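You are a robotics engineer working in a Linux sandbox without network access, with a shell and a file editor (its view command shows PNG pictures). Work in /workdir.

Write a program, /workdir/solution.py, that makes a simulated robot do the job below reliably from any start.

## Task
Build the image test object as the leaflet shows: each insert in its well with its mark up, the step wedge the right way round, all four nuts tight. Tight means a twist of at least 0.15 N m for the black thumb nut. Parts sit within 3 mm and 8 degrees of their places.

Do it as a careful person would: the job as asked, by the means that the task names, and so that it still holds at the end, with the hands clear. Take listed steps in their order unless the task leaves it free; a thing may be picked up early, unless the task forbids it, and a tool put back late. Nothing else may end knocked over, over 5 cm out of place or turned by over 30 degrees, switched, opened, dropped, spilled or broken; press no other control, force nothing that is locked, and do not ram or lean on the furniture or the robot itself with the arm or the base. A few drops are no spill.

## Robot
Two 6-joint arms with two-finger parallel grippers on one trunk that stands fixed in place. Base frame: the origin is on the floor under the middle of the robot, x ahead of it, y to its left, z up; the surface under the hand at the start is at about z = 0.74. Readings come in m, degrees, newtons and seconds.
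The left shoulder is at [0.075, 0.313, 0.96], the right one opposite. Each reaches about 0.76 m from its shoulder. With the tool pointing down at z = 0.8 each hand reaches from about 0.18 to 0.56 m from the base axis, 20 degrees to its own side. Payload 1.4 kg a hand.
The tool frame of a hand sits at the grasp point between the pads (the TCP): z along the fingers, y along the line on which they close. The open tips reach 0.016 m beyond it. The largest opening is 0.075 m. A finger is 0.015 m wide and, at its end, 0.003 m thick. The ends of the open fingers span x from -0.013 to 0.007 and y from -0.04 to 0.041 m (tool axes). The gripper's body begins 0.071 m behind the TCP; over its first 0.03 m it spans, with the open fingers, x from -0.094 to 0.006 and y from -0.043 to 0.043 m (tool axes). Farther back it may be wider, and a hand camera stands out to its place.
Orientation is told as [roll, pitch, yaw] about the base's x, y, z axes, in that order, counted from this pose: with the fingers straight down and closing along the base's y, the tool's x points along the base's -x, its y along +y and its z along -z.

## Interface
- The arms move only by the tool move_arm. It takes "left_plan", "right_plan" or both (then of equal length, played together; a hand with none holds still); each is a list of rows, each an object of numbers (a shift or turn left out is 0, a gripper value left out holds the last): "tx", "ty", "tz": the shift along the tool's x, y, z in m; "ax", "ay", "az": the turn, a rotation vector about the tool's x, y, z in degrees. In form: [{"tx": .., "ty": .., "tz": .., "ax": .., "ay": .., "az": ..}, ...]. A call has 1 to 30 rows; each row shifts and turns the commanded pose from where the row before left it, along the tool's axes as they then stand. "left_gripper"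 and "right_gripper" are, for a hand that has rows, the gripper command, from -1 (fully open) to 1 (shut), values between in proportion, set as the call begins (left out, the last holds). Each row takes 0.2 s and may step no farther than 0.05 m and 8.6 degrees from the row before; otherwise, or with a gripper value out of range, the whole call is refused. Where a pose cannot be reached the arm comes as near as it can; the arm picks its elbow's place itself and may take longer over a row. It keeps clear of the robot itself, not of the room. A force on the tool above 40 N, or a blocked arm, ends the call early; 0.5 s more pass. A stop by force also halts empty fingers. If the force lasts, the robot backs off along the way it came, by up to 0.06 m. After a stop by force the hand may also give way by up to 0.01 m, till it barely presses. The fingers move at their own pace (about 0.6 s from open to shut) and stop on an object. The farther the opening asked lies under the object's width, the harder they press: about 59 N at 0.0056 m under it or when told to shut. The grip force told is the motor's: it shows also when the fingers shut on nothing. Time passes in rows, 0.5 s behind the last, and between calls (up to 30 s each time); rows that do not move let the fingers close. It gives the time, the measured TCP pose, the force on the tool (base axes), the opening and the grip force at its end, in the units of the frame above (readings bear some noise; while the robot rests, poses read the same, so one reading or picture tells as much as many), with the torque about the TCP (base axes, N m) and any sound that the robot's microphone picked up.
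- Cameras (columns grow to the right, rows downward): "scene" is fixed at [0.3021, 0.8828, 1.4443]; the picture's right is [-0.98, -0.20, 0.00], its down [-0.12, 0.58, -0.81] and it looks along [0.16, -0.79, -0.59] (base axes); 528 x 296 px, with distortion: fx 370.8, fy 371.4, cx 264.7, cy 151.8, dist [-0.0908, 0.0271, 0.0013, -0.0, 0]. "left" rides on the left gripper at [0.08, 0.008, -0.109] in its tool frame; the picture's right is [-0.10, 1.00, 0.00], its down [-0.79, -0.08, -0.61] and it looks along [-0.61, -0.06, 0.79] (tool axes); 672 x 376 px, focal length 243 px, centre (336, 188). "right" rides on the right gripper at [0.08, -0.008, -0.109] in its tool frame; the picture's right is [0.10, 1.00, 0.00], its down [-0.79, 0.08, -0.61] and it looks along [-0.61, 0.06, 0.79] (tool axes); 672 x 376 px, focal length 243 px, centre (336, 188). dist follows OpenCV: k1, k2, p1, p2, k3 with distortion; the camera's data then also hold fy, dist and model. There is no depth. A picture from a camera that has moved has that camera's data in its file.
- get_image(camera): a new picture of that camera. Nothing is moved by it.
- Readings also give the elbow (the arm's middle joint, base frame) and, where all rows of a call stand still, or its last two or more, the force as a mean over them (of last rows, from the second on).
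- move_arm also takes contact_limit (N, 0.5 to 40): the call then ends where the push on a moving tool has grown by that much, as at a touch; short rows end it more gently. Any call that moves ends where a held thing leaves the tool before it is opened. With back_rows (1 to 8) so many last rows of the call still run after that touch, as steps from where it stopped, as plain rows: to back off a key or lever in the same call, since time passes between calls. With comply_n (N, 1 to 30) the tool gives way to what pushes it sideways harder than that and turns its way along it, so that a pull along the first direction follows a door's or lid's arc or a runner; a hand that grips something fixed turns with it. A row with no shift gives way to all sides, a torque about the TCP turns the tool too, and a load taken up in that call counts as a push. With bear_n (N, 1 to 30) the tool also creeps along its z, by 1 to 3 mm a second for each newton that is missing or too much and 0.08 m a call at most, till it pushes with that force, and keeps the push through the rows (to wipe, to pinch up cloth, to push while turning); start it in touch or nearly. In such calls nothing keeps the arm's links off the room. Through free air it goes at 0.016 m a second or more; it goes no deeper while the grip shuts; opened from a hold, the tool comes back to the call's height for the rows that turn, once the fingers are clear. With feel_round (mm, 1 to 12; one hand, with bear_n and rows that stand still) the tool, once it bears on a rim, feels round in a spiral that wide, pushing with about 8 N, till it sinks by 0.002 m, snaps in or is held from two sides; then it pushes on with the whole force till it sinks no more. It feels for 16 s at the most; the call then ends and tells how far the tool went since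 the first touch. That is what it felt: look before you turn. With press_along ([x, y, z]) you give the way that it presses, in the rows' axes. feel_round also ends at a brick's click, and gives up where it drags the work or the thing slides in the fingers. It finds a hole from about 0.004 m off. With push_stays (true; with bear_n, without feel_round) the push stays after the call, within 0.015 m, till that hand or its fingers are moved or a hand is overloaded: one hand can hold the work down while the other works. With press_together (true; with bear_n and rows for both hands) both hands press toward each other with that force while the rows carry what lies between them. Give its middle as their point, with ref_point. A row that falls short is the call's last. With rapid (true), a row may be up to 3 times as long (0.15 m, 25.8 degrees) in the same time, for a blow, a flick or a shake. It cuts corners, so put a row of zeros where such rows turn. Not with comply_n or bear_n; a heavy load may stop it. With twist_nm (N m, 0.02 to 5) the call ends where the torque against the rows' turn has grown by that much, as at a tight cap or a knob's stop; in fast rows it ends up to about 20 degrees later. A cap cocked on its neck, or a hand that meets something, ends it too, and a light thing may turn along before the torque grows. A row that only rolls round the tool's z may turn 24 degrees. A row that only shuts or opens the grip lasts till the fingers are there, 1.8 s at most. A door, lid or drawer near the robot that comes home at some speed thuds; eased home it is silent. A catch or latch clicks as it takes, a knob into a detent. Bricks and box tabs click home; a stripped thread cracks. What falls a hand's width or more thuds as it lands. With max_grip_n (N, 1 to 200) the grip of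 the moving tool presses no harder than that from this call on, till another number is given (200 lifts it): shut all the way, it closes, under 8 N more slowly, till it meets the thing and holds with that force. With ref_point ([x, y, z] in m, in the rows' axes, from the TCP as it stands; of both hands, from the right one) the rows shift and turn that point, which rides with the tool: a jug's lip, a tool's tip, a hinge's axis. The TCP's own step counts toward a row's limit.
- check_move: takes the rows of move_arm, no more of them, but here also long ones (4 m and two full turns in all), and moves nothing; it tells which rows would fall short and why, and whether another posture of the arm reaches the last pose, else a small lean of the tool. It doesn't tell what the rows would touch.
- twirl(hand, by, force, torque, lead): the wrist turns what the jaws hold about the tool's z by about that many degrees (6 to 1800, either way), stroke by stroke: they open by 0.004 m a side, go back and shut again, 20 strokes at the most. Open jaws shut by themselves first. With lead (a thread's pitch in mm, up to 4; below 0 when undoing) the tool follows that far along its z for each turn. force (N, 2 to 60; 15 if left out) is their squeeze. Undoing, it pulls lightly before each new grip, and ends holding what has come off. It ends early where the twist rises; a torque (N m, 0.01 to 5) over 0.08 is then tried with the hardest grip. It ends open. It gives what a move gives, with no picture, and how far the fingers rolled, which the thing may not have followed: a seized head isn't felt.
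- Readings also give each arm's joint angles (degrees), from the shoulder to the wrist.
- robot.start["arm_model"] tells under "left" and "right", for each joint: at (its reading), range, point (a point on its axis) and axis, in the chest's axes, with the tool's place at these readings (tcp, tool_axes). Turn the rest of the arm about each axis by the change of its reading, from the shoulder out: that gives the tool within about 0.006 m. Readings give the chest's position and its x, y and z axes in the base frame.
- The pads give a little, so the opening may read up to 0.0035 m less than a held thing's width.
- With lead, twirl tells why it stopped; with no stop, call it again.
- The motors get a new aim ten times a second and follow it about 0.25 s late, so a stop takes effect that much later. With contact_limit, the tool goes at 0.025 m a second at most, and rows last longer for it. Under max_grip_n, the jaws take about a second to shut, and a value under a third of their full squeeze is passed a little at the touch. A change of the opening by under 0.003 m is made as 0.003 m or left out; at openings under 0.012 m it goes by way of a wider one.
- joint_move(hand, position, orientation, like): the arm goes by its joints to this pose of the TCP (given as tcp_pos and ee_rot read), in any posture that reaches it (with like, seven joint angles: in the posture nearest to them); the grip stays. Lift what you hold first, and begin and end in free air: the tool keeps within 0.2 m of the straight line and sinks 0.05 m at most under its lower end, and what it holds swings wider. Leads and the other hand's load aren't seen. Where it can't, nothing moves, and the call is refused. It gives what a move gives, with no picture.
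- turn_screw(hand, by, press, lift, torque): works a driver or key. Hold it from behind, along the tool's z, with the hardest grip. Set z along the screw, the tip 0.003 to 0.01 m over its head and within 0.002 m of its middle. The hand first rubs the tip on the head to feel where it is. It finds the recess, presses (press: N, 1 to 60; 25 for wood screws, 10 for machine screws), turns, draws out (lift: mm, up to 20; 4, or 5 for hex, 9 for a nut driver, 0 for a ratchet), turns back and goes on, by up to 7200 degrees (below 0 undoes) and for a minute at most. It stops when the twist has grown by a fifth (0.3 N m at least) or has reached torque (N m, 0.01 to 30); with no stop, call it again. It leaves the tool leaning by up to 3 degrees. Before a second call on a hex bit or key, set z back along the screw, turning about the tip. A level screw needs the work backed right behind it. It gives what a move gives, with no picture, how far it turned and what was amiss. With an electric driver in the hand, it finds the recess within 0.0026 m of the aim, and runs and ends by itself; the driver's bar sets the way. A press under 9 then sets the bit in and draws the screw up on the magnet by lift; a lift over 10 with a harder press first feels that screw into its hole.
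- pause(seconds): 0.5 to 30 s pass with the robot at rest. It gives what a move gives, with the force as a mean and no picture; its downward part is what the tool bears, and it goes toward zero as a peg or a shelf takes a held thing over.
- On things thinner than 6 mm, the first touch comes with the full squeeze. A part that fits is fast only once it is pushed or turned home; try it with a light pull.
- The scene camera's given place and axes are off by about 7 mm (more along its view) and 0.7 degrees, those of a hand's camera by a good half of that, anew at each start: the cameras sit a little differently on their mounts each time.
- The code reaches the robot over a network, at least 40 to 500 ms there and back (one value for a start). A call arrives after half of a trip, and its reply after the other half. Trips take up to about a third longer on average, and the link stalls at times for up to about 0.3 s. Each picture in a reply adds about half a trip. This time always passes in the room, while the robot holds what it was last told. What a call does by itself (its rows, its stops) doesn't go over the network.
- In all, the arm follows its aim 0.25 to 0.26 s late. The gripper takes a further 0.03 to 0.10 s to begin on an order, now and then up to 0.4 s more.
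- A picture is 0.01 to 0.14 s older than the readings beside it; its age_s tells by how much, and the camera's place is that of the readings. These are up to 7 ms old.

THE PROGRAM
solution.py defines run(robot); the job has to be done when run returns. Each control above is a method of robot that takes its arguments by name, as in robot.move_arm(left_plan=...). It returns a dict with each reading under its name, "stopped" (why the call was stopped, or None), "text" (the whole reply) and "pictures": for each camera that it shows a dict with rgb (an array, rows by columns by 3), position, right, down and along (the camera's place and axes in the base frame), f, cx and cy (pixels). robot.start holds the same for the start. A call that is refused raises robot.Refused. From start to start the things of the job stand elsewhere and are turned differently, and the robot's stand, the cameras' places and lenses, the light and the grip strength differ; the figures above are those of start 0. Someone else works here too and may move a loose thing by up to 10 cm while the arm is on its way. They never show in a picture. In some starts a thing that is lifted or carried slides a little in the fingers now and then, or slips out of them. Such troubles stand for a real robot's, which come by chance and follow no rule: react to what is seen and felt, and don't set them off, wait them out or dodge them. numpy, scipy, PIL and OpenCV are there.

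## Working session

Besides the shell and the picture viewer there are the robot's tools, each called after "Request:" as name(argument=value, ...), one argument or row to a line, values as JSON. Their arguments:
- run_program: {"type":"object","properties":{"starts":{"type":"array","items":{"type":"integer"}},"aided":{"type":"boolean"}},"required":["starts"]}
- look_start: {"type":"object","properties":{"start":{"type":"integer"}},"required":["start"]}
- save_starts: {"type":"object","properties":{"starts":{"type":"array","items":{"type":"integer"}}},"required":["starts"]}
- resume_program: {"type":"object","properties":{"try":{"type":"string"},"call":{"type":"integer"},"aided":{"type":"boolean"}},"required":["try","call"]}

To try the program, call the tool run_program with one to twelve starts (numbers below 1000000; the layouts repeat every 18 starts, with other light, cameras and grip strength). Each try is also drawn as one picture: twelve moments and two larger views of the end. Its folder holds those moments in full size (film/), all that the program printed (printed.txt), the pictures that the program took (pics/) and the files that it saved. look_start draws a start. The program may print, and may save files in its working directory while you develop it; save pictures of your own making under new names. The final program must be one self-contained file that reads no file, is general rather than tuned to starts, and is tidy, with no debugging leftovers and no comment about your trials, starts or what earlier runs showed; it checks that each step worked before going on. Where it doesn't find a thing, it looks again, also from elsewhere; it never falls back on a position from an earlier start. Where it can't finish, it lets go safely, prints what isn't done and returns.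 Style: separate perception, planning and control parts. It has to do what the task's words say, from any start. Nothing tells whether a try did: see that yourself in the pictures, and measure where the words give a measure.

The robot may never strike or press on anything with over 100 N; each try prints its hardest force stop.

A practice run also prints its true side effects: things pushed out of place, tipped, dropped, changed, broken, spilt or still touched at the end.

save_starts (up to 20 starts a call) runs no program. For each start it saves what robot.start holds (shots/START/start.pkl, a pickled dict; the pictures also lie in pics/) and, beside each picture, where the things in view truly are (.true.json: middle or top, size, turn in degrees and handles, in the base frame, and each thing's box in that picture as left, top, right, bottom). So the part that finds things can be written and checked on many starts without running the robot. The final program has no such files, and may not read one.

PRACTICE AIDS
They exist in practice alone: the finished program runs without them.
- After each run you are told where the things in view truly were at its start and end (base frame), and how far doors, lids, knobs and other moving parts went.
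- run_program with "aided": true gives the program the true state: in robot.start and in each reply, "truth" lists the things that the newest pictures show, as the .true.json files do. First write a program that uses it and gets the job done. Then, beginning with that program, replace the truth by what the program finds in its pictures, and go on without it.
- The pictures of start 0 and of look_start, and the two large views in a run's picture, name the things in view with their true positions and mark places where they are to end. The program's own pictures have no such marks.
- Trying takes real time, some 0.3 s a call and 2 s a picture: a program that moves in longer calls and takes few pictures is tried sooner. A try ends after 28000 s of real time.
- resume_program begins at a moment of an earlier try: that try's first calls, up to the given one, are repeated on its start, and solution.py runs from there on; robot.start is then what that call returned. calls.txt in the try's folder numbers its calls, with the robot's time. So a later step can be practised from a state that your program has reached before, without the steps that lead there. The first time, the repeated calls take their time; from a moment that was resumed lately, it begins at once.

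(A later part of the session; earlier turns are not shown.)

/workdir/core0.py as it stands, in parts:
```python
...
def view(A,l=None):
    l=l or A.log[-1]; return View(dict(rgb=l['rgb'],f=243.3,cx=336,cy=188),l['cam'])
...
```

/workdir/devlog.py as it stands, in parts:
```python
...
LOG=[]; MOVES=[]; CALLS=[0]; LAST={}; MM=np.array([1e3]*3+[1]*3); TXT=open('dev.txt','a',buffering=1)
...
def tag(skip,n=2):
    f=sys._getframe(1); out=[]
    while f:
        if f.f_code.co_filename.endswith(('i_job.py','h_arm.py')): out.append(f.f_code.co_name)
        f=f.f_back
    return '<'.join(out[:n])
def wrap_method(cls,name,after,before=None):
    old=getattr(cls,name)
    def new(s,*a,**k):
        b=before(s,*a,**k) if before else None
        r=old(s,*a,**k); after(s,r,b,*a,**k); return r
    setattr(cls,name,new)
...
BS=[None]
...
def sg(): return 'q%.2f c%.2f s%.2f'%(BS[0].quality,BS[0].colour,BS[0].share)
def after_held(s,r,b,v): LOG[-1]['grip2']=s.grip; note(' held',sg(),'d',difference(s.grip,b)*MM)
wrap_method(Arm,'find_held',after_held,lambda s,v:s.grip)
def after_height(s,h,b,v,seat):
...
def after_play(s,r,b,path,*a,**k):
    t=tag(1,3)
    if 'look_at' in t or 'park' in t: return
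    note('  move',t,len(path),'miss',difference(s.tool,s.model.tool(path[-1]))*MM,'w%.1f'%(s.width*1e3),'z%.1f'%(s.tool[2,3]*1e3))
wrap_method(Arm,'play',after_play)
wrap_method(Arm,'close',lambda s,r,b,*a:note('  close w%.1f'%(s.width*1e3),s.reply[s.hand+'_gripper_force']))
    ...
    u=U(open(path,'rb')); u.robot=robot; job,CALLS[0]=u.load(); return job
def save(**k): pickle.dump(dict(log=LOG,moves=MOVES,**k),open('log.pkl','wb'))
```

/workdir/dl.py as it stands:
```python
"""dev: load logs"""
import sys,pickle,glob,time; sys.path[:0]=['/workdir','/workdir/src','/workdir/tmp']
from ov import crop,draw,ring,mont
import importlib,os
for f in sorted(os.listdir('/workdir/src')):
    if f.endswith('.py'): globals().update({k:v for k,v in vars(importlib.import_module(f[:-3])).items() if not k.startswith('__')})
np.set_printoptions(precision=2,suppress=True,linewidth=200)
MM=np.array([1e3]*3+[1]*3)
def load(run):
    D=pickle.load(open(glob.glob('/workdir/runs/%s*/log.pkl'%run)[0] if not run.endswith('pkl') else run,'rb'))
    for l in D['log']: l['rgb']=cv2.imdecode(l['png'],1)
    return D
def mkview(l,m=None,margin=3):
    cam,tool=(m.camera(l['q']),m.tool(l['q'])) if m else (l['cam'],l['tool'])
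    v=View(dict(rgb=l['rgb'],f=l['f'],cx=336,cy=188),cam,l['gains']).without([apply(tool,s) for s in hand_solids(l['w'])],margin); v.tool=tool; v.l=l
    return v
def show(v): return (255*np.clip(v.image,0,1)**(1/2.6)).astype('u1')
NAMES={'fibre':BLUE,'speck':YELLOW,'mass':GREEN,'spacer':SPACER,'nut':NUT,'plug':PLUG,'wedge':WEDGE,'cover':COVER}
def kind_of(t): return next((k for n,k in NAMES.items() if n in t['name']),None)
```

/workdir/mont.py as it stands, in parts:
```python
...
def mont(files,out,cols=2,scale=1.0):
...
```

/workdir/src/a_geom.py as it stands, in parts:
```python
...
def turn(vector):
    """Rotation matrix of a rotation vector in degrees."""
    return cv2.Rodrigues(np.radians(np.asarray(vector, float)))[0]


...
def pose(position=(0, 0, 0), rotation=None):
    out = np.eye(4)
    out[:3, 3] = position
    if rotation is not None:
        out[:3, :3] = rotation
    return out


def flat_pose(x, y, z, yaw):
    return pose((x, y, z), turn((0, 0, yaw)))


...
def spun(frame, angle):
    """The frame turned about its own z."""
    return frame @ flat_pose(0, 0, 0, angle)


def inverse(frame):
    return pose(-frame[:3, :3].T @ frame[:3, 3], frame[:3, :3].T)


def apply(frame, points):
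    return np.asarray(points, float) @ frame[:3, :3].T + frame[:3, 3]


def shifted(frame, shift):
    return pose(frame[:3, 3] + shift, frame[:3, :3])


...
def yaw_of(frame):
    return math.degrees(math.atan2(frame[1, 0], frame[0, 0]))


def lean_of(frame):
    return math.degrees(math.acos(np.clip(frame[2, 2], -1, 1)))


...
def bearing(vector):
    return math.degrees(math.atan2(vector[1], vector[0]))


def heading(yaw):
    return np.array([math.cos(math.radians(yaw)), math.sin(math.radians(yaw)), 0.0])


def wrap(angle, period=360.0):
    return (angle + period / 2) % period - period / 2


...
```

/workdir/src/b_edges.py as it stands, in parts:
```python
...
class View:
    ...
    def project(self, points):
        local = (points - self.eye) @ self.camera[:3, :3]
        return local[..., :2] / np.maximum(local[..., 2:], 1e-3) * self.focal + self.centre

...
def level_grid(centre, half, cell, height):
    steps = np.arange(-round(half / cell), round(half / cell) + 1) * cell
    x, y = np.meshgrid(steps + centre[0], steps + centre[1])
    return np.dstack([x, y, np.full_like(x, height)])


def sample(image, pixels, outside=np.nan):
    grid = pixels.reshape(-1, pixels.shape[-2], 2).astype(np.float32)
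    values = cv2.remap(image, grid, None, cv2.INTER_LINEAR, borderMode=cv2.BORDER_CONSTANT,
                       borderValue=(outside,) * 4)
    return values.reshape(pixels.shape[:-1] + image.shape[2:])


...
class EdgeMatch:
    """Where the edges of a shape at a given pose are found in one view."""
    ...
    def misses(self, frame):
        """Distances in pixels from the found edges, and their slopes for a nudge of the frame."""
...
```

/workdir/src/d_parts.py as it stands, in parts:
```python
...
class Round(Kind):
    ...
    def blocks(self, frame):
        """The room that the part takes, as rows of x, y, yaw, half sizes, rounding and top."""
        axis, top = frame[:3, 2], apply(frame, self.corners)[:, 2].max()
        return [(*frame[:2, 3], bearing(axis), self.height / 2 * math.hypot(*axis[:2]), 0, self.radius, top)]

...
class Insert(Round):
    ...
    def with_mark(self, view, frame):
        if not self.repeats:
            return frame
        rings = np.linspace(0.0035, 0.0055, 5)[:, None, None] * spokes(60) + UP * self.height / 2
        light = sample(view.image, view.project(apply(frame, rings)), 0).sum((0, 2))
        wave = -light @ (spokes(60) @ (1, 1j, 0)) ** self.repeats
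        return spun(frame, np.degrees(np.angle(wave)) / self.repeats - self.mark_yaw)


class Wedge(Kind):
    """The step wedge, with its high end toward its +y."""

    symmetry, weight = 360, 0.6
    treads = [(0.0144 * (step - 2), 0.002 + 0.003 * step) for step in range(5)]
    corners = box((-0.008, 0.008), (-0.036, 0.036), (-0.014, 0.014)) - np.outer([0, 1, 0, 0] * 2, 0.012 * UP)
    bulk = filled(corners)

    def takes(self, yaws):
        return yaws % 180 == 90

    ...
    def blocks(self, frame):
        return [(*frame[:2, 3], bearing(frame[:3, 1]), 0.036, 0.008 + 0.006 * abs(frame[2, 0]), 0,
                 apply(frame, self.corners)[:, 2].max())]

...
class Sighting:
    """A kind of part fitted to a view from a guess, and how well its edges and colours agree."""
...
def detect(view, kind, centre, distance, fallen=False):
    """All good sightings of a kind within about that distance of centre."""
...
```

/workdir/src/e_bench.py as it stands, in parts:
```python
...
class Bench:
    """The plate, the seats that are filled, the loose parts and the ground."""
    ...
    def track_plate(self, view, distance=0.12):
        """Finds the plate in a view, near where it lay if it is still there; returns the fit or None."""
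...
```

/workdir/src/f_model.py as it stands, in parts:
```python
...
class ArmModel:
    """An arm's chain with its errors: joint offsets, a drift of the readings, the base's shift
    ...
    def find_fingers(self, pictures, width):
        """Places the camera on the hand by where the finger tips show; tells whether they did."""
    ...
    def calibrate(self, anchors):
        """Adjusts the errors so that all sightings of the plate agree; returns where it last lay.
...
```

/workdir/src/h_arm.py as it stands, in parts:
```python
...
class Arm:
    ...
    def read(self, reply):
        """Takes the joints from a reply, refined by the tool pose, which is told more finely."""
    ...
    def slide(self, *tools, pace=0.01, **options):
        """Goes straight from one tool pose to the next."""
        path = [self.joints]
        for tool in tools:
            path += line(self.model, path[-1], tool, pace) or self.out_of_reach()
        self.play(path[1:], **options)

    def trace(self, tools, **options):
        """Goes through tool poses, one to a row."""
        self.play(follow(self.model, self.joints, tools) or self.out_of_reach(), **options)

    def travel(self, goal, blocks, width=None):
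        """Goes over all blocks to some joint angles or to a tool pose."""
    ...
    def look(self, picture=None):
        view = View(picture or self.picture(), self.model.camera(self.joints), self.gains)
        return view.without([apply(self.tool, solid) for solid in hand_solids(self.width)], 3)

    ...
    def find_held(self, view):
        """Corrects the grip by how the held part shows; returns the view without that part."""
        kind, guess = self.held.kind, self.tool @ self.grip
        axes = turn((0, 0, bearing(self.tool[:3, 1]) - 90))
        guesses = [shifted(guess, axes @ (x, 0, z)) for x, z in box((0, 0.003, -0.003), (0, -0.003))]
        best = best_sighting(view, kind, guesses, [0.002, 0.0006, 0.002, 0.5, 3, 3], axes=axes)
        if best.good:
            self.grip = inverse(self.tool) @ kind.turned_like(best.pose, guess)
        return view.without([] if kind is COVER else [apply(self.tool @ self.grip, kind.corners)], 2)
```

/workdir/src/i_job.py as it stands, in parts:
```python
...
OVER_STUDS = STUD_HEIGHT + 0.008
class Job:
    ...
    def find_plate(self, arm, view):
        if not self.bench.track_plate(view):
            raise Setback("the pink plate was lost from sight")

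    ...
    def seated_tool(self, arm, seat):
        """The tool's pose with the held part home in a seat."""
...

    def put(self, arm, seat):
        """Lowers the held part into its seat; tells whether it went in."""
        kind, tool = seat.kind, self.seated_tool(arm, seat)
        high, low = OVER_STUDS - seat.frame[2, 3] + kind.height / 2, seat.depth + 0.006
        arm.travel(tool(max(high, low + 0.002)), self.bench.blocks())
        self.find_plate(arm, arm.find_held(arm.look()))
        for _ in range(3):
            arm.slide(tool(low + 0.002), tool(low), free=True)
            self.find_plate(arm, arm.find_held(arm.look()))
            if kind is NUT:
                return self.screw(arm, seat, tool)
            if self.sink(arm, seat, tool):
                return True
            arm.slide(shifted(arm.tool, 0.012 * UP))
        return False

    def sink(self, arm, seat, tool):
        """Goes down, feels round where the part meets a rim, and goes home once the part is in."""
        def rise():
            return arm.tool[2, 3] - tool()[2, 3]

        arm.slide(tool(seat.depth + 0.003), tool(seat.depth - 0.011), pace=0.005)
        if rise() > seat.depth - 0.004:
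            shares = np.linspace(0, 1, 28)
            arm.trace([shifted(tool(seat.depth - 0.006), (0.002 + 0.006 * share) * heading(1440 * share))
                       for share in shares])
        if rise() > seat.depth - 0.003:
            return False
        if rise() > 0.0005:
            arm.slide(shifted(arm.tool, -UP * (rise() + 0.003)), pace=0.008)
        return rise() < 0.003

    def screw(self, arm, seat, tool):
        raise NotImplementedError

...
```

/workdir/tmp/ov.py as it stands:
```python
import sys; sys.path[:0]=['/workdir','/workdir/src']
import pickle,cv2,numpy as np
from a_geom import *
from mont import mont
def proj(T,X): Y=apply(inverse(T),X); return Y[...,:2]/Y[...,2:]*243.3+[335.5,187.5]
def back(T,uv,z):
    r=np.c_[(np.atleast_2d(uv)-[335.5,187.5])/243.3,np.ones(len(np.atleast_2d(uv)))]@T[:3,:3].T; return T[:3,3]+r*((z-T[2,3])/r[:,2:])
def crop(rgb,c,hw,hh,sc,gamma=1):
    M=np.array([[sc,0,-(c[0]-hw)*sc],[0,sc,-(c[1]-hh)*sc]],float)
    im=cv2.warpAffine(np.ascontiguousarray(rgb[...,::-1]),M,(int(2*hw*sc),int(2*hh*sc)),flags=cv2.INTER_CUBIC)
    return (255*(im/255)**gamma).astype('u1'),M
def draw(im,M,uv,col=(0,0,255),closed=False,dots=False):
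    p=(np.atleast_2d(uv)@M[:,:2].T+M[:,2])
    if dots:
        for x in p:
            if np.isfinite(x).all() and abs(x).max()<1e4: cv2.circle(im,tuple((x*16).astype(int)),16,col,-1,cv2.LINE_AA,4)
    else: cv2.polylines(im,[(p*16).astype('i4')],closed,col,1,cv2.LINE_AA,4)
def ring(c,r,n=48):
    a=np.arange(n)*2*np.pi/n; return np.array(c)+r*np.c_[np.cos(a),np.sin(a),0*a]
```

View /workdir/tmp/m.png

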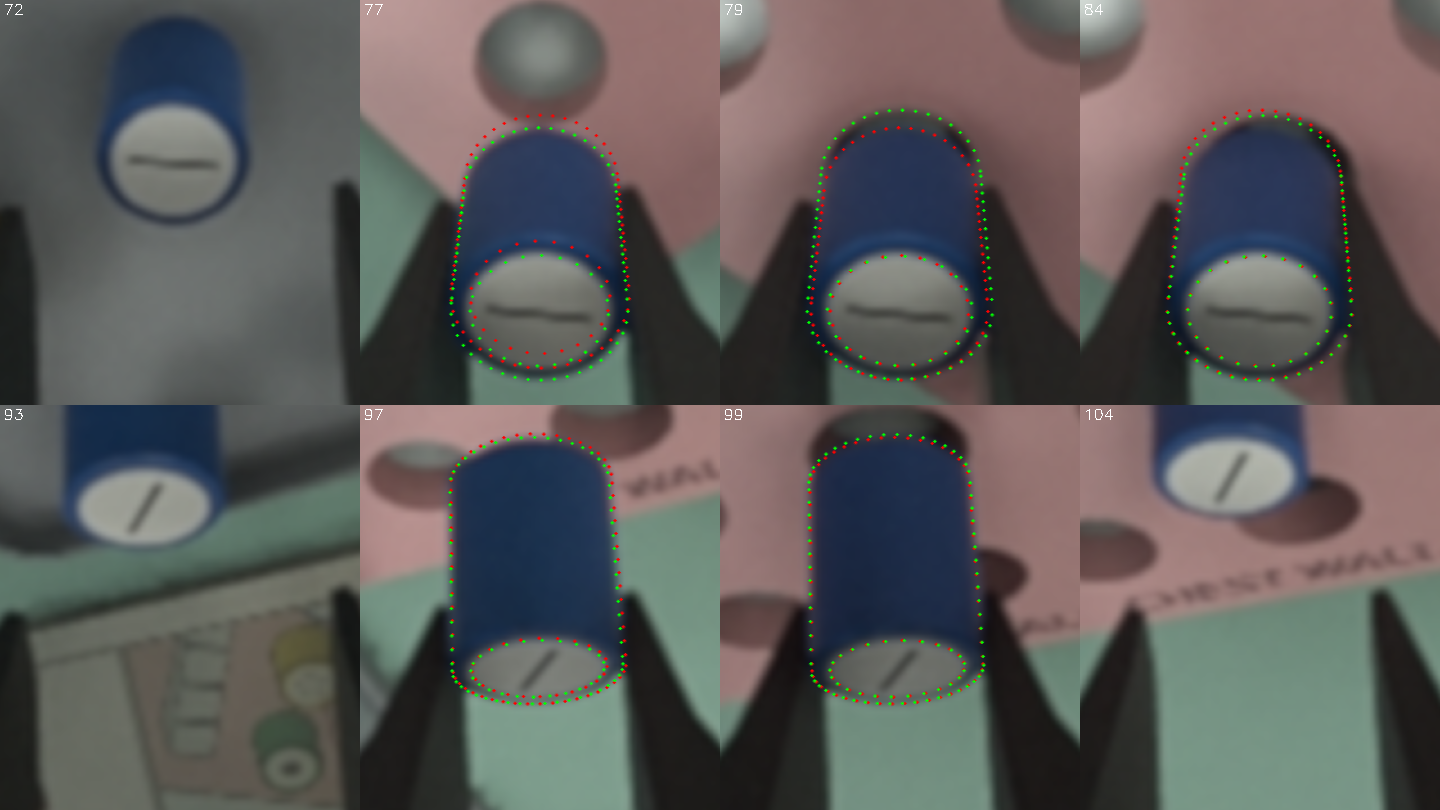

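```bash
cd /workdir; cat > tmp/mk.py <<'E'
from dl import *
def mark2(k,view,frame):
    grid=level_grid((0,0),0.0075,0.0003,k.height/2)
    light=sample(view.image,view.project(apply(frame,grid)),0).sum(2)
    dark=1-light/(cv2.morphologyEx(light,cv2.MORPH_CLOSE,cv2.getStructuringElement(cv2.MORPH_ELLIPSE,(15,15)))+1e-6)
    z=grid@(1,1j,0); w=(dark*np.exp(-((abs(z)-.0045)/.0018)**2)*np.exp(1j*k.repeats*np.angle(z))).sum()
    return spun(frame,np.degrees(np.angle(w))/k.repeats-k.mark_yaw),dark
if sys.argv[0]=='mk':
  D=load(sys.argv[1]); K={k.name:k for k in KINDS}; ims=[]
  for l in D['log']:
    if l['held'] and 'insert' in l['held'] and l.get('grip2') is not None:
        k=K[l['held']]; v=mkview(l)
        if not k.repeats: continue
        P=l['tool']@l['grip2']; Q,d=mark2(k,v,P); ims.append(np.dstack([np.uint8(np.clip(d*500,0,255))]*3))
        print(l['call'],'old-prior %.1f'%wrap(yaw_of(inverse(l['tool']@l['grip'])@P),k.symmetry),'new-old %.1f'%wrap(yaw_of(inverse(P)@Q),k.symmetry))
  mont(ims,'tmp/m.png',8,3)
E
./r mk 018
```

```text
77 old-prior 9.4 new-old -11.3
79 old-prior -2.3 new-old -10.1
84 old-prior 0.9 new-old -9.7
97 old-prior -4.2 new-old 6.1
99 old-prior -1.7 new-old 7.6
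```

```bash
cd /workdir; cat > tmp/ed.py <<'E'
def sub(f,a,b,n=1):
    p='/workdir/'+(f if '.' in f else [x for x in __import__('glob').glob('/workdir/src/%s_*.py'%f)][0][9:]); s=open(p).read()
    assert s.count(a)>=1,('NOT FOUND',f,a[:70]); assert n==0 or s.count(a)==n,('COUNT',s.count(a),a[:70]); open(p,'w').write(s.replace(a,b))
def between(f,a,b,new):
    p='/workdir/'+(f if '.' in f else [x for x in __import__('glob').glob('/workdir/src/%s_*.py'%f)][0][9:]); s=open(p).read()
    assert s.count(a)==1,('COUNT',s.count(a),a); i=s.index(a); j=s.index(b,i+len(a)) if b else len(s); open(p,'w').write(s[:i]+new+s[j:])
E
cd tmp; python3 - <<'E'
from ed import *
between('d','        rings = np.linspace(0.0035','\n\nclass Wedge','''        label = level_grid((0, 0), 0.0075, 0.0003, self.height / 2)
        light = sample(view.image, view.project(apply(frame, label)), 0).sum(2) + 1e-6
        ink = 1 - light / cv2.morphologyEx(light, cv2.MORPH_CLOSE, cv2.getStructuringElement(cv2.MORPH_ELLIPSE, (15, 15)))
        spots = label @ (1, 1j, 0)
        wave = ink * np.exp(1j * self.repeats * np.angle(spots) - ((np.abs(spots) - 0.0045) / 0.0018) ** 2)
        return spun(frame, np.degrees(np.angle(wave.sum())) / self.repeats - self.mark_yaw)
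''')
between('h','        guesses = [shifted(guess, axes','        if best.good:','''        trials = [Sighting(view, kind, guess, [0.002, 0.0006, 0.0015, 0.5, 2, 3], axes=axes,
                           start=shifted(guess, axes @ (x, 0, z))) for x, z in box((0, 0.003, -0.003), (0, -0.003))]
        best = max(trials, key=lambda trial: trial.score)
''')
between('i','    def put(self','    def screw','''    def put(self, arm, seat):
        """Lowers the held part into its seat; tells whether it went in."""
        kind, tool = seat.kind, self.seated_tool(arm, seat)
        high = OVER_STUDS - seat.frame[2, 3] + kind.height / 2
        arm.travel(tool(high), self.bench.blocks())
        for _ in range(3):
            self.find_plate(arm, arm.find_held(arm.look()))
            arm.slide(tool(seat.depth + 0.007), tool(seat.depth + 0.004), free=True)
            if (self.screw if kind is NUT else self.sink)(arm, seat, tool):
                return True
            arm.slide(shifted(arm.tool, 0.008 * UP), tool(high))
        return False

    def sink(self, arm, seat, tool):
        """Goes down, feels round where the part meets a rim, and goes home once the part is in."""
        def rise():
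            return arm.tool[2, 3] - tool()[2, 3]

        arm.slide(tool(seat.depth + 0.002), tool(seat.depth - 0.011), pace=0.005)
        if rise() > seat.depth - 0.004:
            shares = np.linspace(0, 1, 28)
            arm.trace([shifted(tool(seat.depth - 0.006), (0.002 + 0.006 * share) * heading(1440 * share))
                       for share in shares])
        if rise() > seat.depth - 0.003:
            return False
        if rise() > 0.001:
            arm.slide(shifted(arm.tool, -UP * (rise() + 0.004)), pace=0.008)
        return rise() < 0.004

''')
sub('devlog.py','''def after_held(s,r,b,v): LOG''','''class Sg(Sighting):
    def __init__(s,*a,**k):
        Sighting.__init__(s,*a,**k)
        if BS[0] is None or s.score>BS[0].score: BS[0]=s
h_arm.Sighting=Sg
def before_held(s,v): BS[0]=None; return s.grip
def after_held(s,r,b,v): LOG''')
sub('devlog.py',"after_held,lambda s,v:s.grip)","after_held,before_held)")
sub('devlog.py','''    t=tag(1,3)
''','''    t=tag(1,3); FR.append(dict(t=t,h=s.hand,path=np.array([b[1]]+path),lags=b[0],q=s.joints,k=k,load=s.held and s.held.kind.weight))
''')
sub('devlog.py',"wrap_method(Arm,'play',after_play)","FR=[]\nwrap_method(Arm,'play',after_play,lambda s,*a,**k:(s.lags.copy(),s.joints))")
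sub('devlog.py',"moves=MOVES,","moves=MOVES,fr=FR,")
E
cd ..; echo '{"run":"018","ck":2,"stop":17}' > tmp/cfg.json
```

```text
(no output)
```

Request:
resume_program(
  try="018_start0",
  call=59,
  aided=true,
)

```text
start 0: the program ran to its end; ended at 282 s after 81 calls; force stops 0; side effects: none; picture: runs/019_start0/film.png
truly, at the start (base frame, m): pink insert plate middle [0.534, 0.039, 0.766], turned 111.0 degrees; blue fibre insert middle [0.545, 0.29, 0.758], turned -90.0 degrees; yellow speck insert middle [0.649, 0.356, 0.758], turned -90.0 degrees; green mass insert middle [0.597, 0.224, 0.758], turned -90.0 degrees; green mass insert middle [0.649, 0.29, 0.758], turned -90.0 degrees; blue fibre insert middle [0.597, 0.356, 0.758], turned -90.0 degrees; yellow speck insert middle [0.545, 0.224, 0.758], turned -90.0 degrees; yellow speck insert middle [0.597, 0.29, 0.758], turned -90.0 degrees; green mass insert middle [0.545, 0.356, 0.758], turned -90.0 degrees; blue fibre insert middle [0.649, 0.224, 0.758], turned -90.0 degrees; step wedge middle [0.441, 0.254, 0.758], turned 0.0 degrees; clear cover plate middle [0.545, -0.176, 0.753], turned 0.0 degrees; red contrast plug middle [0.282, -0.231, 0.751], turned 0.0 degrees; white spacer middle [0.493, 0.356, 0.753], turned -90.0 degrees; white spacer middle [0.493, 0.29, 0.753], turned -90.0 degrees; white spacer middle [0.493, 0.224, 0.753], turned -90.0 degrees
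truly, at the end (base frame, m): pink insert plate middle [0.355, -0.005, 0.766], turned 101.0 degrees; blue fibre insert middle [0.328, -0.066, 0.764], turned 99.0 degrees; yellow speck insert middle [0.649, 0.356, 0.758], turned -90.0 degrees; green mass insert middle [0.597, 0.224, 0.758], turned -90.0 degrees; green mass insert middle [0.649, 0.29, 0.758], turned -90.0 degrees; blue fibre insert middle [0.388, 0.023, 0.764], turned -78.0 degrees; yellow speck insert middle [0.321, -0.028, 0.764], turned -114.0 degrees; yellow speck insert middle [0.35, 0.017, 0.764], turned 177.0 degrees; green mass insert middle [0.545, 0.356, 0.758], turned -90.0 degrees; blue fibre insert middle [0.358, -0.021, 0.764], turned -79.0 degrees; step wedge middle [0.441, 0.254, 0.758], turned 0.0 degrees; clear cover plate middle [0.545, -0.176, 0.753], turned 0.0 degrees; red contrast plug middle [0.282, -0.231, 0.751], turned 0.0 degrees; white spacer middle [0.493, 0.356, 0.753], turned -90.0 degrees; white spacer middle [0.493, 0.29, 0.753], turned -90.0 degrees; white spacer middle [0.493, 0.224, 0.753], turned -90.0 degrees
FAILED Setback('the yellow insert is not in its seat')
```

```bash
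cd /workdir; grep -v "tour\|release\|let_go\|Trace\|File\|\^\^" runs/019*/dev.txt | cut -c1-150 | sed 's/<fill//; s/  */ /g'
```

```text
[59 0s] grasp blue insert [53.4 31.1 75.9] ('L', 0, False)
[71 132s] move travel<take 29 miss [-2. 0.5 -1.4 0.3 0.4 0.2] w40.3 z799.6
[72 132s] confirm blue insert True d [-0.1 -1.4 -3.5 0.2 0.2 -0.4] err [-11.3 19.5 -2.5]
[73 134s] move slide<take 7 miss [ 0.1 -1. 2.1 -0.1 -0. -0.1] w40.3 z773.6
[74 136s] close w20.5 25.7
[76 144s] move travel<put 32 miss [-0.7 -1.7 -1. -0.2 0.1 -0. ] w20.8 z830.5
[77 144s] held q0.93 c0.94 s0.50 d [-1.1 -0.3 0.4 0.1 -0.1 0.4]
[77 144s] plate find_plate<put n215 q0.93 d[-0.2 0.3 0.3 0.1 0.1 -0. ] err[-9.2 17.8 0.3 0.1 0.1 0.9]
[78 147s] move slide<put 7 miss [-0.7 -0.4 -0.1 -0.1 0. 0.1] w20.8 z797.0
[79 150s] move slide<sink<put 6 miss [-0.5 -1.3 7.1 -0.2 0.1 -0.4] w20.8 z789.2
[80 156s] move trace<sink<put 28 miss [-6.8 0. -3.1 0.7 1. -0.3] w20.8 z784.0
[84 160s] plate check n227 q0.92 d[0.8 1.1 0.3 0. 0.2 0.2] err[-8.4 19. 0.5 0.1 0.3 1.1]
[84 160s] height -0.8 q0.74 c0.81 s0.97 true [-0.7 0.1 0. -2. ]
[84 160s] CHECKPOINT 3 call 84 cpu 2
[84 160s] grasp blue insert [64. 24.5 75.6] ('L', 30, False)
[85 166s] move travel<take 18 miss [-0.1 0.8 0.4 -0.1 0.1 0.3] w39.7 z799.7
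[86 166s] confirm blue insert True d [-0.6 -3.2 0. 0.1 -0.2 1.6] err [-9.2 17.7 -1.5]
[87 168s] move slide<take 7 miss [ 0.6 0. 4.9 -0. -0.2 -0.1] w39.7 z778.2
[88 170s] close w20.8 29.5
[89 175s] move travel<put 20 miss [-0.7 -0.2 -1.2 0. 0.1 0.2] w20.8 z832.4
[90 175s] held q0.87 c0.94 s0.66 d [-0.9 -0.3 0.9 -0.2 0.6 -0.3]
[90 175s] plate find_plate<put n276 q0.85 d[ 0.1 -1. -0.6 -0.2 -0.3 -0.1] err[-8.3 17.9 -0.1 -0.1 -0.1 1. ]
[91 178s] move slide<put 7 miss [-0.7 0.4 -2.3 0.1 0.2 0. ] w20.8 z795.9
[92 180s] move slide<sink<put 6 miss [ 1.2 -0.7 -0.1 -0. -0.3 -0.1] w20.8 z783.2
[96 185s] plate check n285 q0.81 d[-0.3 0.2 0. 0. 0. 0. ] err[-8.6 18.1 -0. -0.1 -0.1 1.1]
[96 185s] height -1.0 q0.63 c0.74 s1.00 true [ 0.7 -0.1 0. 0. ]
[96 185s] CHECKPOINT 4 call 96 cpu 3
[96 185s] grasp blue insert [58.7 37.8 75.7] ('L', 20, False)
[97 190s] move travel<take 18 miss [ 0.2 1.7 0.6 0.3 -0.1 0. ] w40.0 z801.0
[98 190s] confirm blue insert True d [-0.4 -4.9 0.5 -0.1 -0.2 -0.7] err [-10.5 17.2 -0.2]
[99 193s] move slide<take 8 miss [-0.9 0.3 -2.4 0.1 0.3 -0.2] w40.0 z772.5
[100 195s] close w21.1 27.5
[101 200s] move travel<put 20 miss [-0.3 -0. 0.4 -0.2 -0.2 -0.1] w21.1 z828.0
[102 200s] held q0.93 c0.98 s0.59 d [-1.5 -0.3 1.9 -0. 0.2 0.6]
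[102 200s] plate find_plate<put n261 q0.83 d[-0.6 -0.8 -0.4 0.2 -0. -0.2] err[-9.2 17.3 -0.5 0.1 -0.1 0.9]
[103 203s] move slide<put 7 miss [ 1.1 -0.6 -0.2 -0.2 0.3 -0.2] w21.1 z793.3
[104 205s] move slide<sink<put 6 miss [ 1.8 -2.2 8.5 -0.4 -0.6 0.1] w21.1 z787.0
[105 212s] move trace<sink<put 28 miss [-2.1 -0.8 3.1 -0.2 0.1 -0.3] w21.1 z786.6
[106 214s] move slide<put 7 miss [-2.5 1.7 -2.2 0.4 0.5 -0.2] w21.1 z826.2
[107 214s] held q0.91 c0.98 s0.59 d [ 0.2 -0.1 -0.3 0.1 0.6 0.2]
[107 214s] plate find_plate<put n272 q0.82 d[ 0.4 0.1 0.2 -0.1 0. -0. ] err[-8.8 16.4 -0.3 0. -0. 0.9]
[108 217s] move slide<put 7 miss [ 0.4 -0.6 -0.6 0.1 -0. -0.1] w21.1 z792.9
[109 219s] move slide<sink<put 6 miss [ 1.3 -0.3 0.1 -0.3 -0.3 0.2] w21.1 z778.5
[113 223s] plate check n266 q0.80 d[-0.3 0.5 -0.8 -0. 0. 0.1] err[-9.1 17. -1.1 -0. -0. 1. ]
[113 223s] height -0.9 q0.69 c0.77 s1.00 true [-0.8 0.3 0. 1. ]
[113 223s] CHECKPOINT 5 call 113 cpu 4
[113 223s] grasp yellow insert [53.5 24.4 75.8] ('L', 0, False)
[114 228s] move travel<take 16 miss [-0.7 0.4 -1. -0.1 0.1 0.1] w40.0 z798.5
[115 228s] confirm yellow insert True d [-2.9 0.4 1.7 -0.2 0.6 -0.6] err [-12.5 20. 1.2]
[116 231s] move slide<take 7 miss [-0.1 -0.2 0.5 -0.1 -0.2 -0.3] w40.0 z775.7
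[117 233s] close w21.1 28.8
[118 237s] move travel<put 16 miss [-0.1 -0.6 -1.4 0.1 -0.1 0.2] w21.1 z828.7
[119 237s] held q0.83 c1.00 s0.58 d [-2.2 -0.3 3.2 -0.6 0.6 -0.9]
[119 237s] plate find_plate<put n242 q0.86 d[0.8 0.4 0.8 0.1 0. 0.1] err[-8.3 17.4 -0.3 0. -0. 1. ]
[120 240s] move slide<put 6 miss [-0. -0.6 -0.4 0.1 0. -0.1] w21.1 z798.6
[121 242s] move slide<sink<put 6 miss [-1.4 -0.3 3.8 -0.2 0.1 0.1] w21.1 z787.8
[122 244s] move slide<sink<put 3 miss [-0.6 -0.2 1.7 -0.1 -0. -0. ] w20.8 z782.7
[126 248s] plate check n247 q0.80 d[-0.6 -0.2 0.3 0. -0. -0.1] err[-8.9 17.2 0. 0. -0. 1. ]
[126 248s] height -2.4 q0.58 c0.88 s1.00 true [-0.1 -0.2 0. 1. ]
[126 248s] CHECKPOINT 6 call 126 cpu 4
[126 248s] grasp yellow insert [58.4 31. 76.1] ('L', 20, False)
[127 254s] move travel<take 22 miss [-0.1 0.1 0.5 0.1 0. 0.2] w40.0 z804.2
[128 254s] confirm yellow insert True d [ 3.1 -0.8 -3.6 0.2 0.2 0.1] err [-9.6 19.5 -1. ]
[129 257s] move slide<take 8 miss [ 0.5 1.2 -0.5 0.1 0.1 0.1] w40.0 z773.6
[130 259s] close w20.8 27.5
[131 264s] move travel<put 22 miss [ 1.2 0.1 -1.7 0. -0.2 -0.1] w20.8 z827.4
[132 264s] held q0.93 c1.00 s0.60 d [-0.7 -0.3 1. -0.3 0.4 -0.1]
[132 264s] plate find_plate<put n236 q0.86 d[-0.7 -0.2 -0.5 -0.1 0.3 -0. ] err[-9.6 16.9 -0.5 -0.1 0.2 0.9]
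[133 267s] move slide<put 7 miss [-0.6 0.2 -0.6 0.2 0.1 -0.1] w20.8 z793.6
[134 270s] move slide<sink<put 6 miss [ 0.2 -0.7 9. 0.1 0.1 0.1] w20.8 z788.2
[135 276s] move trace<sink<put 28 miss [-5.4 -0.5 -1.3 -0.2 1.3 -0.1] w20.8 z782.9
[136 278s] move slide<sink<put 2 miss [-0.7 -0.7 1.3 -0.2 0.2 -0.1] w20.8 z777.6
[140 282s] plate check n209 q0.77 d[ 0.8 -0.6 0. -0.2 -0.2 0.1] err[-8.8 16.3 -0.4 -0.3 0. 1. ]
[140 282s] height None q0.39 c0.83 s1.00 true [0.5 0.7 0. 4. ]
 step(); checkpoint(job,k+1)
 self.check(arm, seat)
 raise Setback(f"the {seat.kind.name} is not in its seat")
h_arm.Setback: the yellow insert is not in its seat
```

```bash
cd /workdir; cat > tmp/h1.py <<'E'
from dl import *
# in-hand error against truth, in level tool axes
K={k.name:k for k in KINDS}
def held_truth(l):
    k=K[l['held']]; tp=[t for t in l['truth'] if 'pink' in t['name']]; T=[t for t in l['truth'] if kind_of(t) is k and t['centre'][2]>.79]
    if not tp or not T or l.get('fit') is None: return None
    return l['fit']@inverse(flat_pose(*tp[0]['centre'][:2],.76,tp[0]['yaw']))@flat_pose(*T[0]['centre'],T[0]['yaw'])
if sys.argv[0]=='h1':
 for run in sys.argv[1:]:
  for l in load(run)['log']:
    if l['held'] and l.get('grip2') is not None:
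        P=held_truth(l)
        if P is None: print(l['call'],'no truth'); continue
        ax=turn((0,0,bearing(l['tool'][:3,1])-90))
        print(l['call'],l['held'][:6],'tilt %d'%(180-lean_of(l['tool'])),*[n+str(((l['tool']@l[n])[:3,3]-P[:3,3])@ax*1e3) for n in('grip','grip2')])
E
./r h1 018 019; python3 -c "
from dl import *
print([t for t in load('019')['log'][8]['truth']][:3])"
```

```text
77 blue i tilt 0 grip[ 1.1  -0.12 -4.1 ] grip2[ 2.93 -0.42 -3.86]
79 no truth
84 no truth
97 blue i tilt 29 grip[ 3.19 -0.78 -2.63] grip2[ 4.7  -1.15 -3.28]
99 no truth
77 blue i tilt 0 grip[ 1.39 -0.13 -3.24] grip2[ 2.53 -0.44 -3.62]
90 blue i tilt 30 grip[ 2.35 -0.64 -2.66] grip2[ 3.57 -0.97 -2.94]
102 blue i tilt 19 grip[ 1.58 -1.09 -2.22] grip2[ 3.62 -1.41 -3.45]
107 blue i tilt 19 grip[ 4.2   0.02 -3.5 ] grip2[ 3.92 -0.04 -3.29]
119 yellow tilt 0 grip[-1.16 -0.28  0.82] grip2[ 1.05 -0.51 -2.38]
132 yellow tilt 19 grip[ 1.22  0.21 -2.15] grip2[ 2.18 -0.06 -2.82]
[{'name': 'pink insert plate', 'centre': [0.355, -0.006, 0.766], 'size': [0.2, 0.135, 0.051], 'yaw': 101.0, 'tilt': 0, 'foot_top_z': [0.74, 0.791]}, {'name': 'blue fibre insert', 'centre': [0.328, -0.067, 0.764], 'size': [0.022, 0.022, 0.028], 'yaw': 99.0, 'tilt': 0, 'foot_top_z': [0.75, 0.778]}, {'name': 'yellow speck insert', 'centre': [0.649, 0.356, 0.758], 'size': [0.022, 0.022, 0.028], 'yaw': -90.0, 'tilt': 0, 'foot_top_z': [0.744, 0.772]}]
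```

```bash
cd /workdir; ls runs | tail -22 | tr '\n' ' '; cat > tmp/h2.py <<'E'
from dl import *
# edge residuals by group for tray inserts at their true places
def groups(k,eye):
    rows=k.shape(eye); r=np.hypot(rows[:,0],rows[:,1]); h=k.height/2
    g=np.where(abs(rows[:,5])>.5,1,np.where(r<k.radius-.001,3,np.where(rows[:,2]>0,2,0)))
    return rows,g
def analyse(v,l,acc):
    T=[(kind_of(t),np.array(t['centre'])) for t in l['truth'] if kind_of(t) in(BLUE,YELLOW,GREEN) and t['centre'][2]<.76]
    if len(T)<4: return
    c=np.mean([p for k,p in T],0)
    S=[s for k in(BLUE,YELLOW,GREEN) for s in detect(v,k,c,.15)]
    if len(S)<4: return
    off=np.median([min([s.pose[:3,3]-p for k,p in T if k is s.kind] or [np.zeros(3)],key=np.linalg.norm) for s in S],0)
    def shape(eye): return np.vstack([k.shape(eye-(p-c))+np.r_[p-c,np.zeros(9)] for k,p in T])
    f=Fit([v],shape,pose(c+off),[.004]*3+[1,1,1],(5,4,3,2.5,2,2))
    if f.quality<.6: return
    for k,p in T:
        P=f.pose@pose(p-c); rng=np.linalg.norm(P[:3,3]-v.eye)
        if rng>.24: continue
        s=Sighting(v,k,P,[.003,.003,1e-5,.01,.01,1])
        if not s.good or s.share<.9: continue
        eye=apply(inverse(s.pose),v.eye); rows,g=groups(k,eye); out=[]
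        for i in range(4):
            m=EdgeMatch(v,lambda e:rows[g==i],s.pose,2); d=-m.misses(s.pose)[0][m.strength>.06]
            out.append(np.median(d) if len(d)>2 else np.nan)
        s2=Sighting(v,k,P,[.01,.01,.01,.3,.3,1])
        acc.setdefault(k.name,[]).append(out+[rng*1e3,(s2.range/s.range-1)*100])
    acc.setdefault('z',[]).append([(f.pose[2,3]-c[2])*1e3])
for run in sys.argv[1:]:
    D=load(run); acc={}
    if 'moves' not in D:
        B=Bench(); M={h:ArmModel(D['start'],h) for h in ('left',)}
        for h,m in M.items():
            L=[l for l in D['log'] if l['h']==h]; m.find_fingers([D['start']['pictures'][h],dict(rgb=L[0]['rgb'],f=L[0]['f'],cx=336,cy=188)],L[0]['w'])
            for l in L[:5]:
                v=mkview(l,m); f=B.track_plate(v,.2)
                if f: m.sightings.append((l['q'],inverse(v.camera)@f.pose,f.deviation,0)); B.plate=m.calibrate({})
    for l in D['log']:
        if l['h']=='left' and l['truth']: analyse(mkview(l,None if 'moves' in D else M['left']),l,acc)
    print(run,'z',np.ravel(acc.pop('z',[])).round(1))
    for n,a in sorted(acc.items()): print('   ',n[:6],len(a),'foot,side,top,label px; range; depth%',np.nanmean(a,0),'sd%.1f'%np.std(np.array(a)[:,5]))
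E
./r h2 019 $(ls runs | grep "^01[45]") 2>&1 | grep -v Warn
```

```text
002_start1 003_start0 004_start0 005_start3 006_start3 007_start3 008_start3 009_start3 010_start3 011_start3 012_start3 013_start3 014_start12 014_start4 014_start5 014_start7 015_start0 016_start0 016_start9 017_start0 018_start0 019_start0 019 z [ 0.  -0.1  0.6  0.1  0.2  0.9]
    blue i 5 foot,side,top,label px; range; depth% [ -0.45  -0.09  -0.12  -0.12 185.43   1.26] sd0.3
    green  7 foot,side,top,label px; range; depth% [ -0.48  -0.11  -0.41  -0.22 166.89   1.28] sd0.4
    yellow 3 foot,side,top,label px; range; depth% [  0.11  -0.11   0.71  -0.3  205.52  -0.44] sd1.0
014_start12 z [-24.6  -0.3  -2.7   1.6   2.9  -0.5  -2.1]
    green  2 foot,side,top,label px; range; depth% [ -0.14  -0.06   0.2   -0.04 236.07   0.65] sd0.2
    yellow 2 foot,side,top,label px; range; depth% [  0.01  -0.41   1.12  -0.22 227.33  -0.56] sd1.9
014_start4 z [11.  -0.6 -1.  -0.4]
014_start5 z [-1.7  1.8 -2.7 -3.  -2.4 -2.6 -3.9]
    blue i 3 foot,side,top,label px; range; depth% [ -0.33  -0.18  -0.08  -0.08 213.13   1.07] sd0.2
    green  1 foot,side,top,label px; range; depth% [ -0.22  -0.08  -0.07  -0.17 191.8    0.92] sd0.0
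    yellow 2 foot,side,top,label px; range; depth% [  0.04  -0.11   0.9   -0.38 226.13  -0.9 ] sd1.4
014_start7 z [-4.7  0.7 -3.7 -3.2 -3.7 -3.3 -3.9]
    blue i 5 foot,side,top,label px; range; depth% [ -0.28  -0.13  -0.04  -0.11 224.26   0.91] sd0.5
    green  3 foot,side,top,label px; range; depth% [ -0.14  -0.09   0.09  -0.19 208.12   0.48] sd0.2
015_start0 z [-0.6  0.3]
```

```bash
cd /workdir; cat > tmp/f1.py <<'E'
from dl import *
R=[]
for run in sys.argv[1:]:
  for f in load(run)['fr']:
    if 'sink' in f['t'] or 'release' in f['t'] or 'trace' in f['t'] or 'screw' in f['t']: continue
    p=f['path']; w=np.zeros(6); run_=np.zeros(6)
    for a,b in zip(p,p[1:]):
        n=np.where(abs(b-a)>.01,np.sign(b-a),w); run_=np.where(n==w,run_,0)+abs(b-a); w=n
    lag=np.where(w>0,f['lags'][1],f['lags'][0])+p[-1]-f['q']
    R.append((w,run_,lag,abs(p[-1]-p[-2]),p[-1],f['t']))
w,rn,lag,last,q=[np.array([r[i] for r in R]) for i in range(5)]
for j in range(6):
    s='j%d'%j
    for sg in(-1,1):
        for nm,m in (('long',rn[:,j]>2),('short',rn[:,j]<=2)):
            x=lag[(w[:,j]==sg)&m,j]; s+=' | %+d %s n%d %.2f±%.2f'%(sg,nm,len(x),x.mean() if len(x) else 0,x.std() if len(x) else 0)
    print(s)
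for j in(1,2,3):
  print('joint',j)
  for sg in(-1,1):
    m=(w[:,j]==sg); o=np.argsort(q[m,1]); print('  ',sg,' '.join('%d/%.1f:%.2f'%x for x in zip(q[m,1][o],rn[m,j][o],lag[m,j][o])))
E
./r f1 019
```

```text
j0 | -1 long n7 -0.25±0.04 | -1 short n3 -0.33±0.03 | +1 long n8 0.31±0.07 | +1 short n9 0.32±0.06
j1 | -1 long n9 -0.87±0.13 | -1 short n0 0.00±0.00 | +1 long n16 0.85±0.18 | +1 short n7 0.95±0.33
j2 | -1 long n6 -0.62±0.12 | -1 short n2 -0.48±0.04 | +1 long n18 0.06±0.30 | +1 short n6 0.17±0.20
j3 | -1 long n24 -0.34±0.21 | -1 short n0 0.00±0.00 | +1 long n8 0.59±0.11 | +1 short n0 0.00±0.00
j4 | -1 long n6 -0.33±0.10 | -1 short n7 -0.23±0.08 | +1 long n4 0.39±0.09 | +1 short n9 0.42±0.18
j5 | -1 long n8 -0.35±0.14 | -1 short n6 -0.27±0.16 | +1 long n7 0.27±0.20 | +1 short n6 0.40±0.09
joint 1
   -1 0/57.6:-0.64 30/4.1:-0.76 30/4.2:-0.86 31/5.6:-0.91 32/4.0:-0.71 42/6.5:-1.03 43/20.1:-1.05 44/3.1:-0.98 52/2.7:-0.92
   1 27/0.4:0.51 28/0.3:0.89 31/3.8:0.55 31/0.5:1.16 32/3.5:0.74 34/3.5:0.61 35/3.7:0.67 43/10.4:1.04 46/2.0:0.71 48/48.8:0.95 50/0.2:0.75 52/2.3:0.97 56/12.6:0.85 57/14.6:0.89 58/28.7:1.03 59/3.5:0.57 60/1.8:0.62 62/19.8:1.05 62/30.8:0.82 62/10.2:0.99 64/1.6:1.30 64/1.8:1.45 64/2.5:1.16
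joint 2
   -1 30/2.0:-0.68 30/1.9:-0.44 31/1.7:-0.53 32/2.0:-0.67 43/21.4:-0.74 44/2.3:-0.54 48/69.4:-0.38 52/2.6:-0.71
   1 0/75.6:0.12 27/51.2:0.24 28/55.2:0.13 31/3.0:0.36 31/45.4:-0.31 32/3.9:0.01 34/3.0:0.41 35/2.9:0.44 42/18.6:0.02 43/30.4:0.12 46/3.5:0.31 50/21.8:0.27 52/3.7:0.01 56/1.6:0.26 57/1.6:0.03 58/1.7:0.04 59/1.7:0.59 60/3.2:0.21 62/2.1:-0.52 62/2.1:-0.10 62/1.7:0.08 64/2.7:-0.71 64/3.2:0.17 64/2.0:0.04
joint 3
   -1 0/52.6:-0.36 27/20.4:-0.03 28/15.2:-0.52 31/6.7:-0.48 31/18.4:-0.04 32/8.5:-0.31 34/7.6:-0.51 35/6.4:-0.53 42/12.2:-0.06 43/13.5:-0.15 46/5.6:-0.38 50/10.7:-0.29 52/5.9:-0.25 56/11.6:-0.48 57/2.6:-0.29 58/2.7:-0.37 59/3.8:-0.54 60/4.8:-0.55 62/2.8:-0.18 62/2.8:-0.27 62/27.2:-0.41 64/3.7:0.18 64/5.2:-0.73 64/4.4:-0.51
   1 30/6.2:0.59 30/6.1:0.67 31/7.5:0.32 32/6.0:0.64 43/20.9:0.63 44/5.4:0.58 48/54.3:0.61 52/5.3:0.70
```

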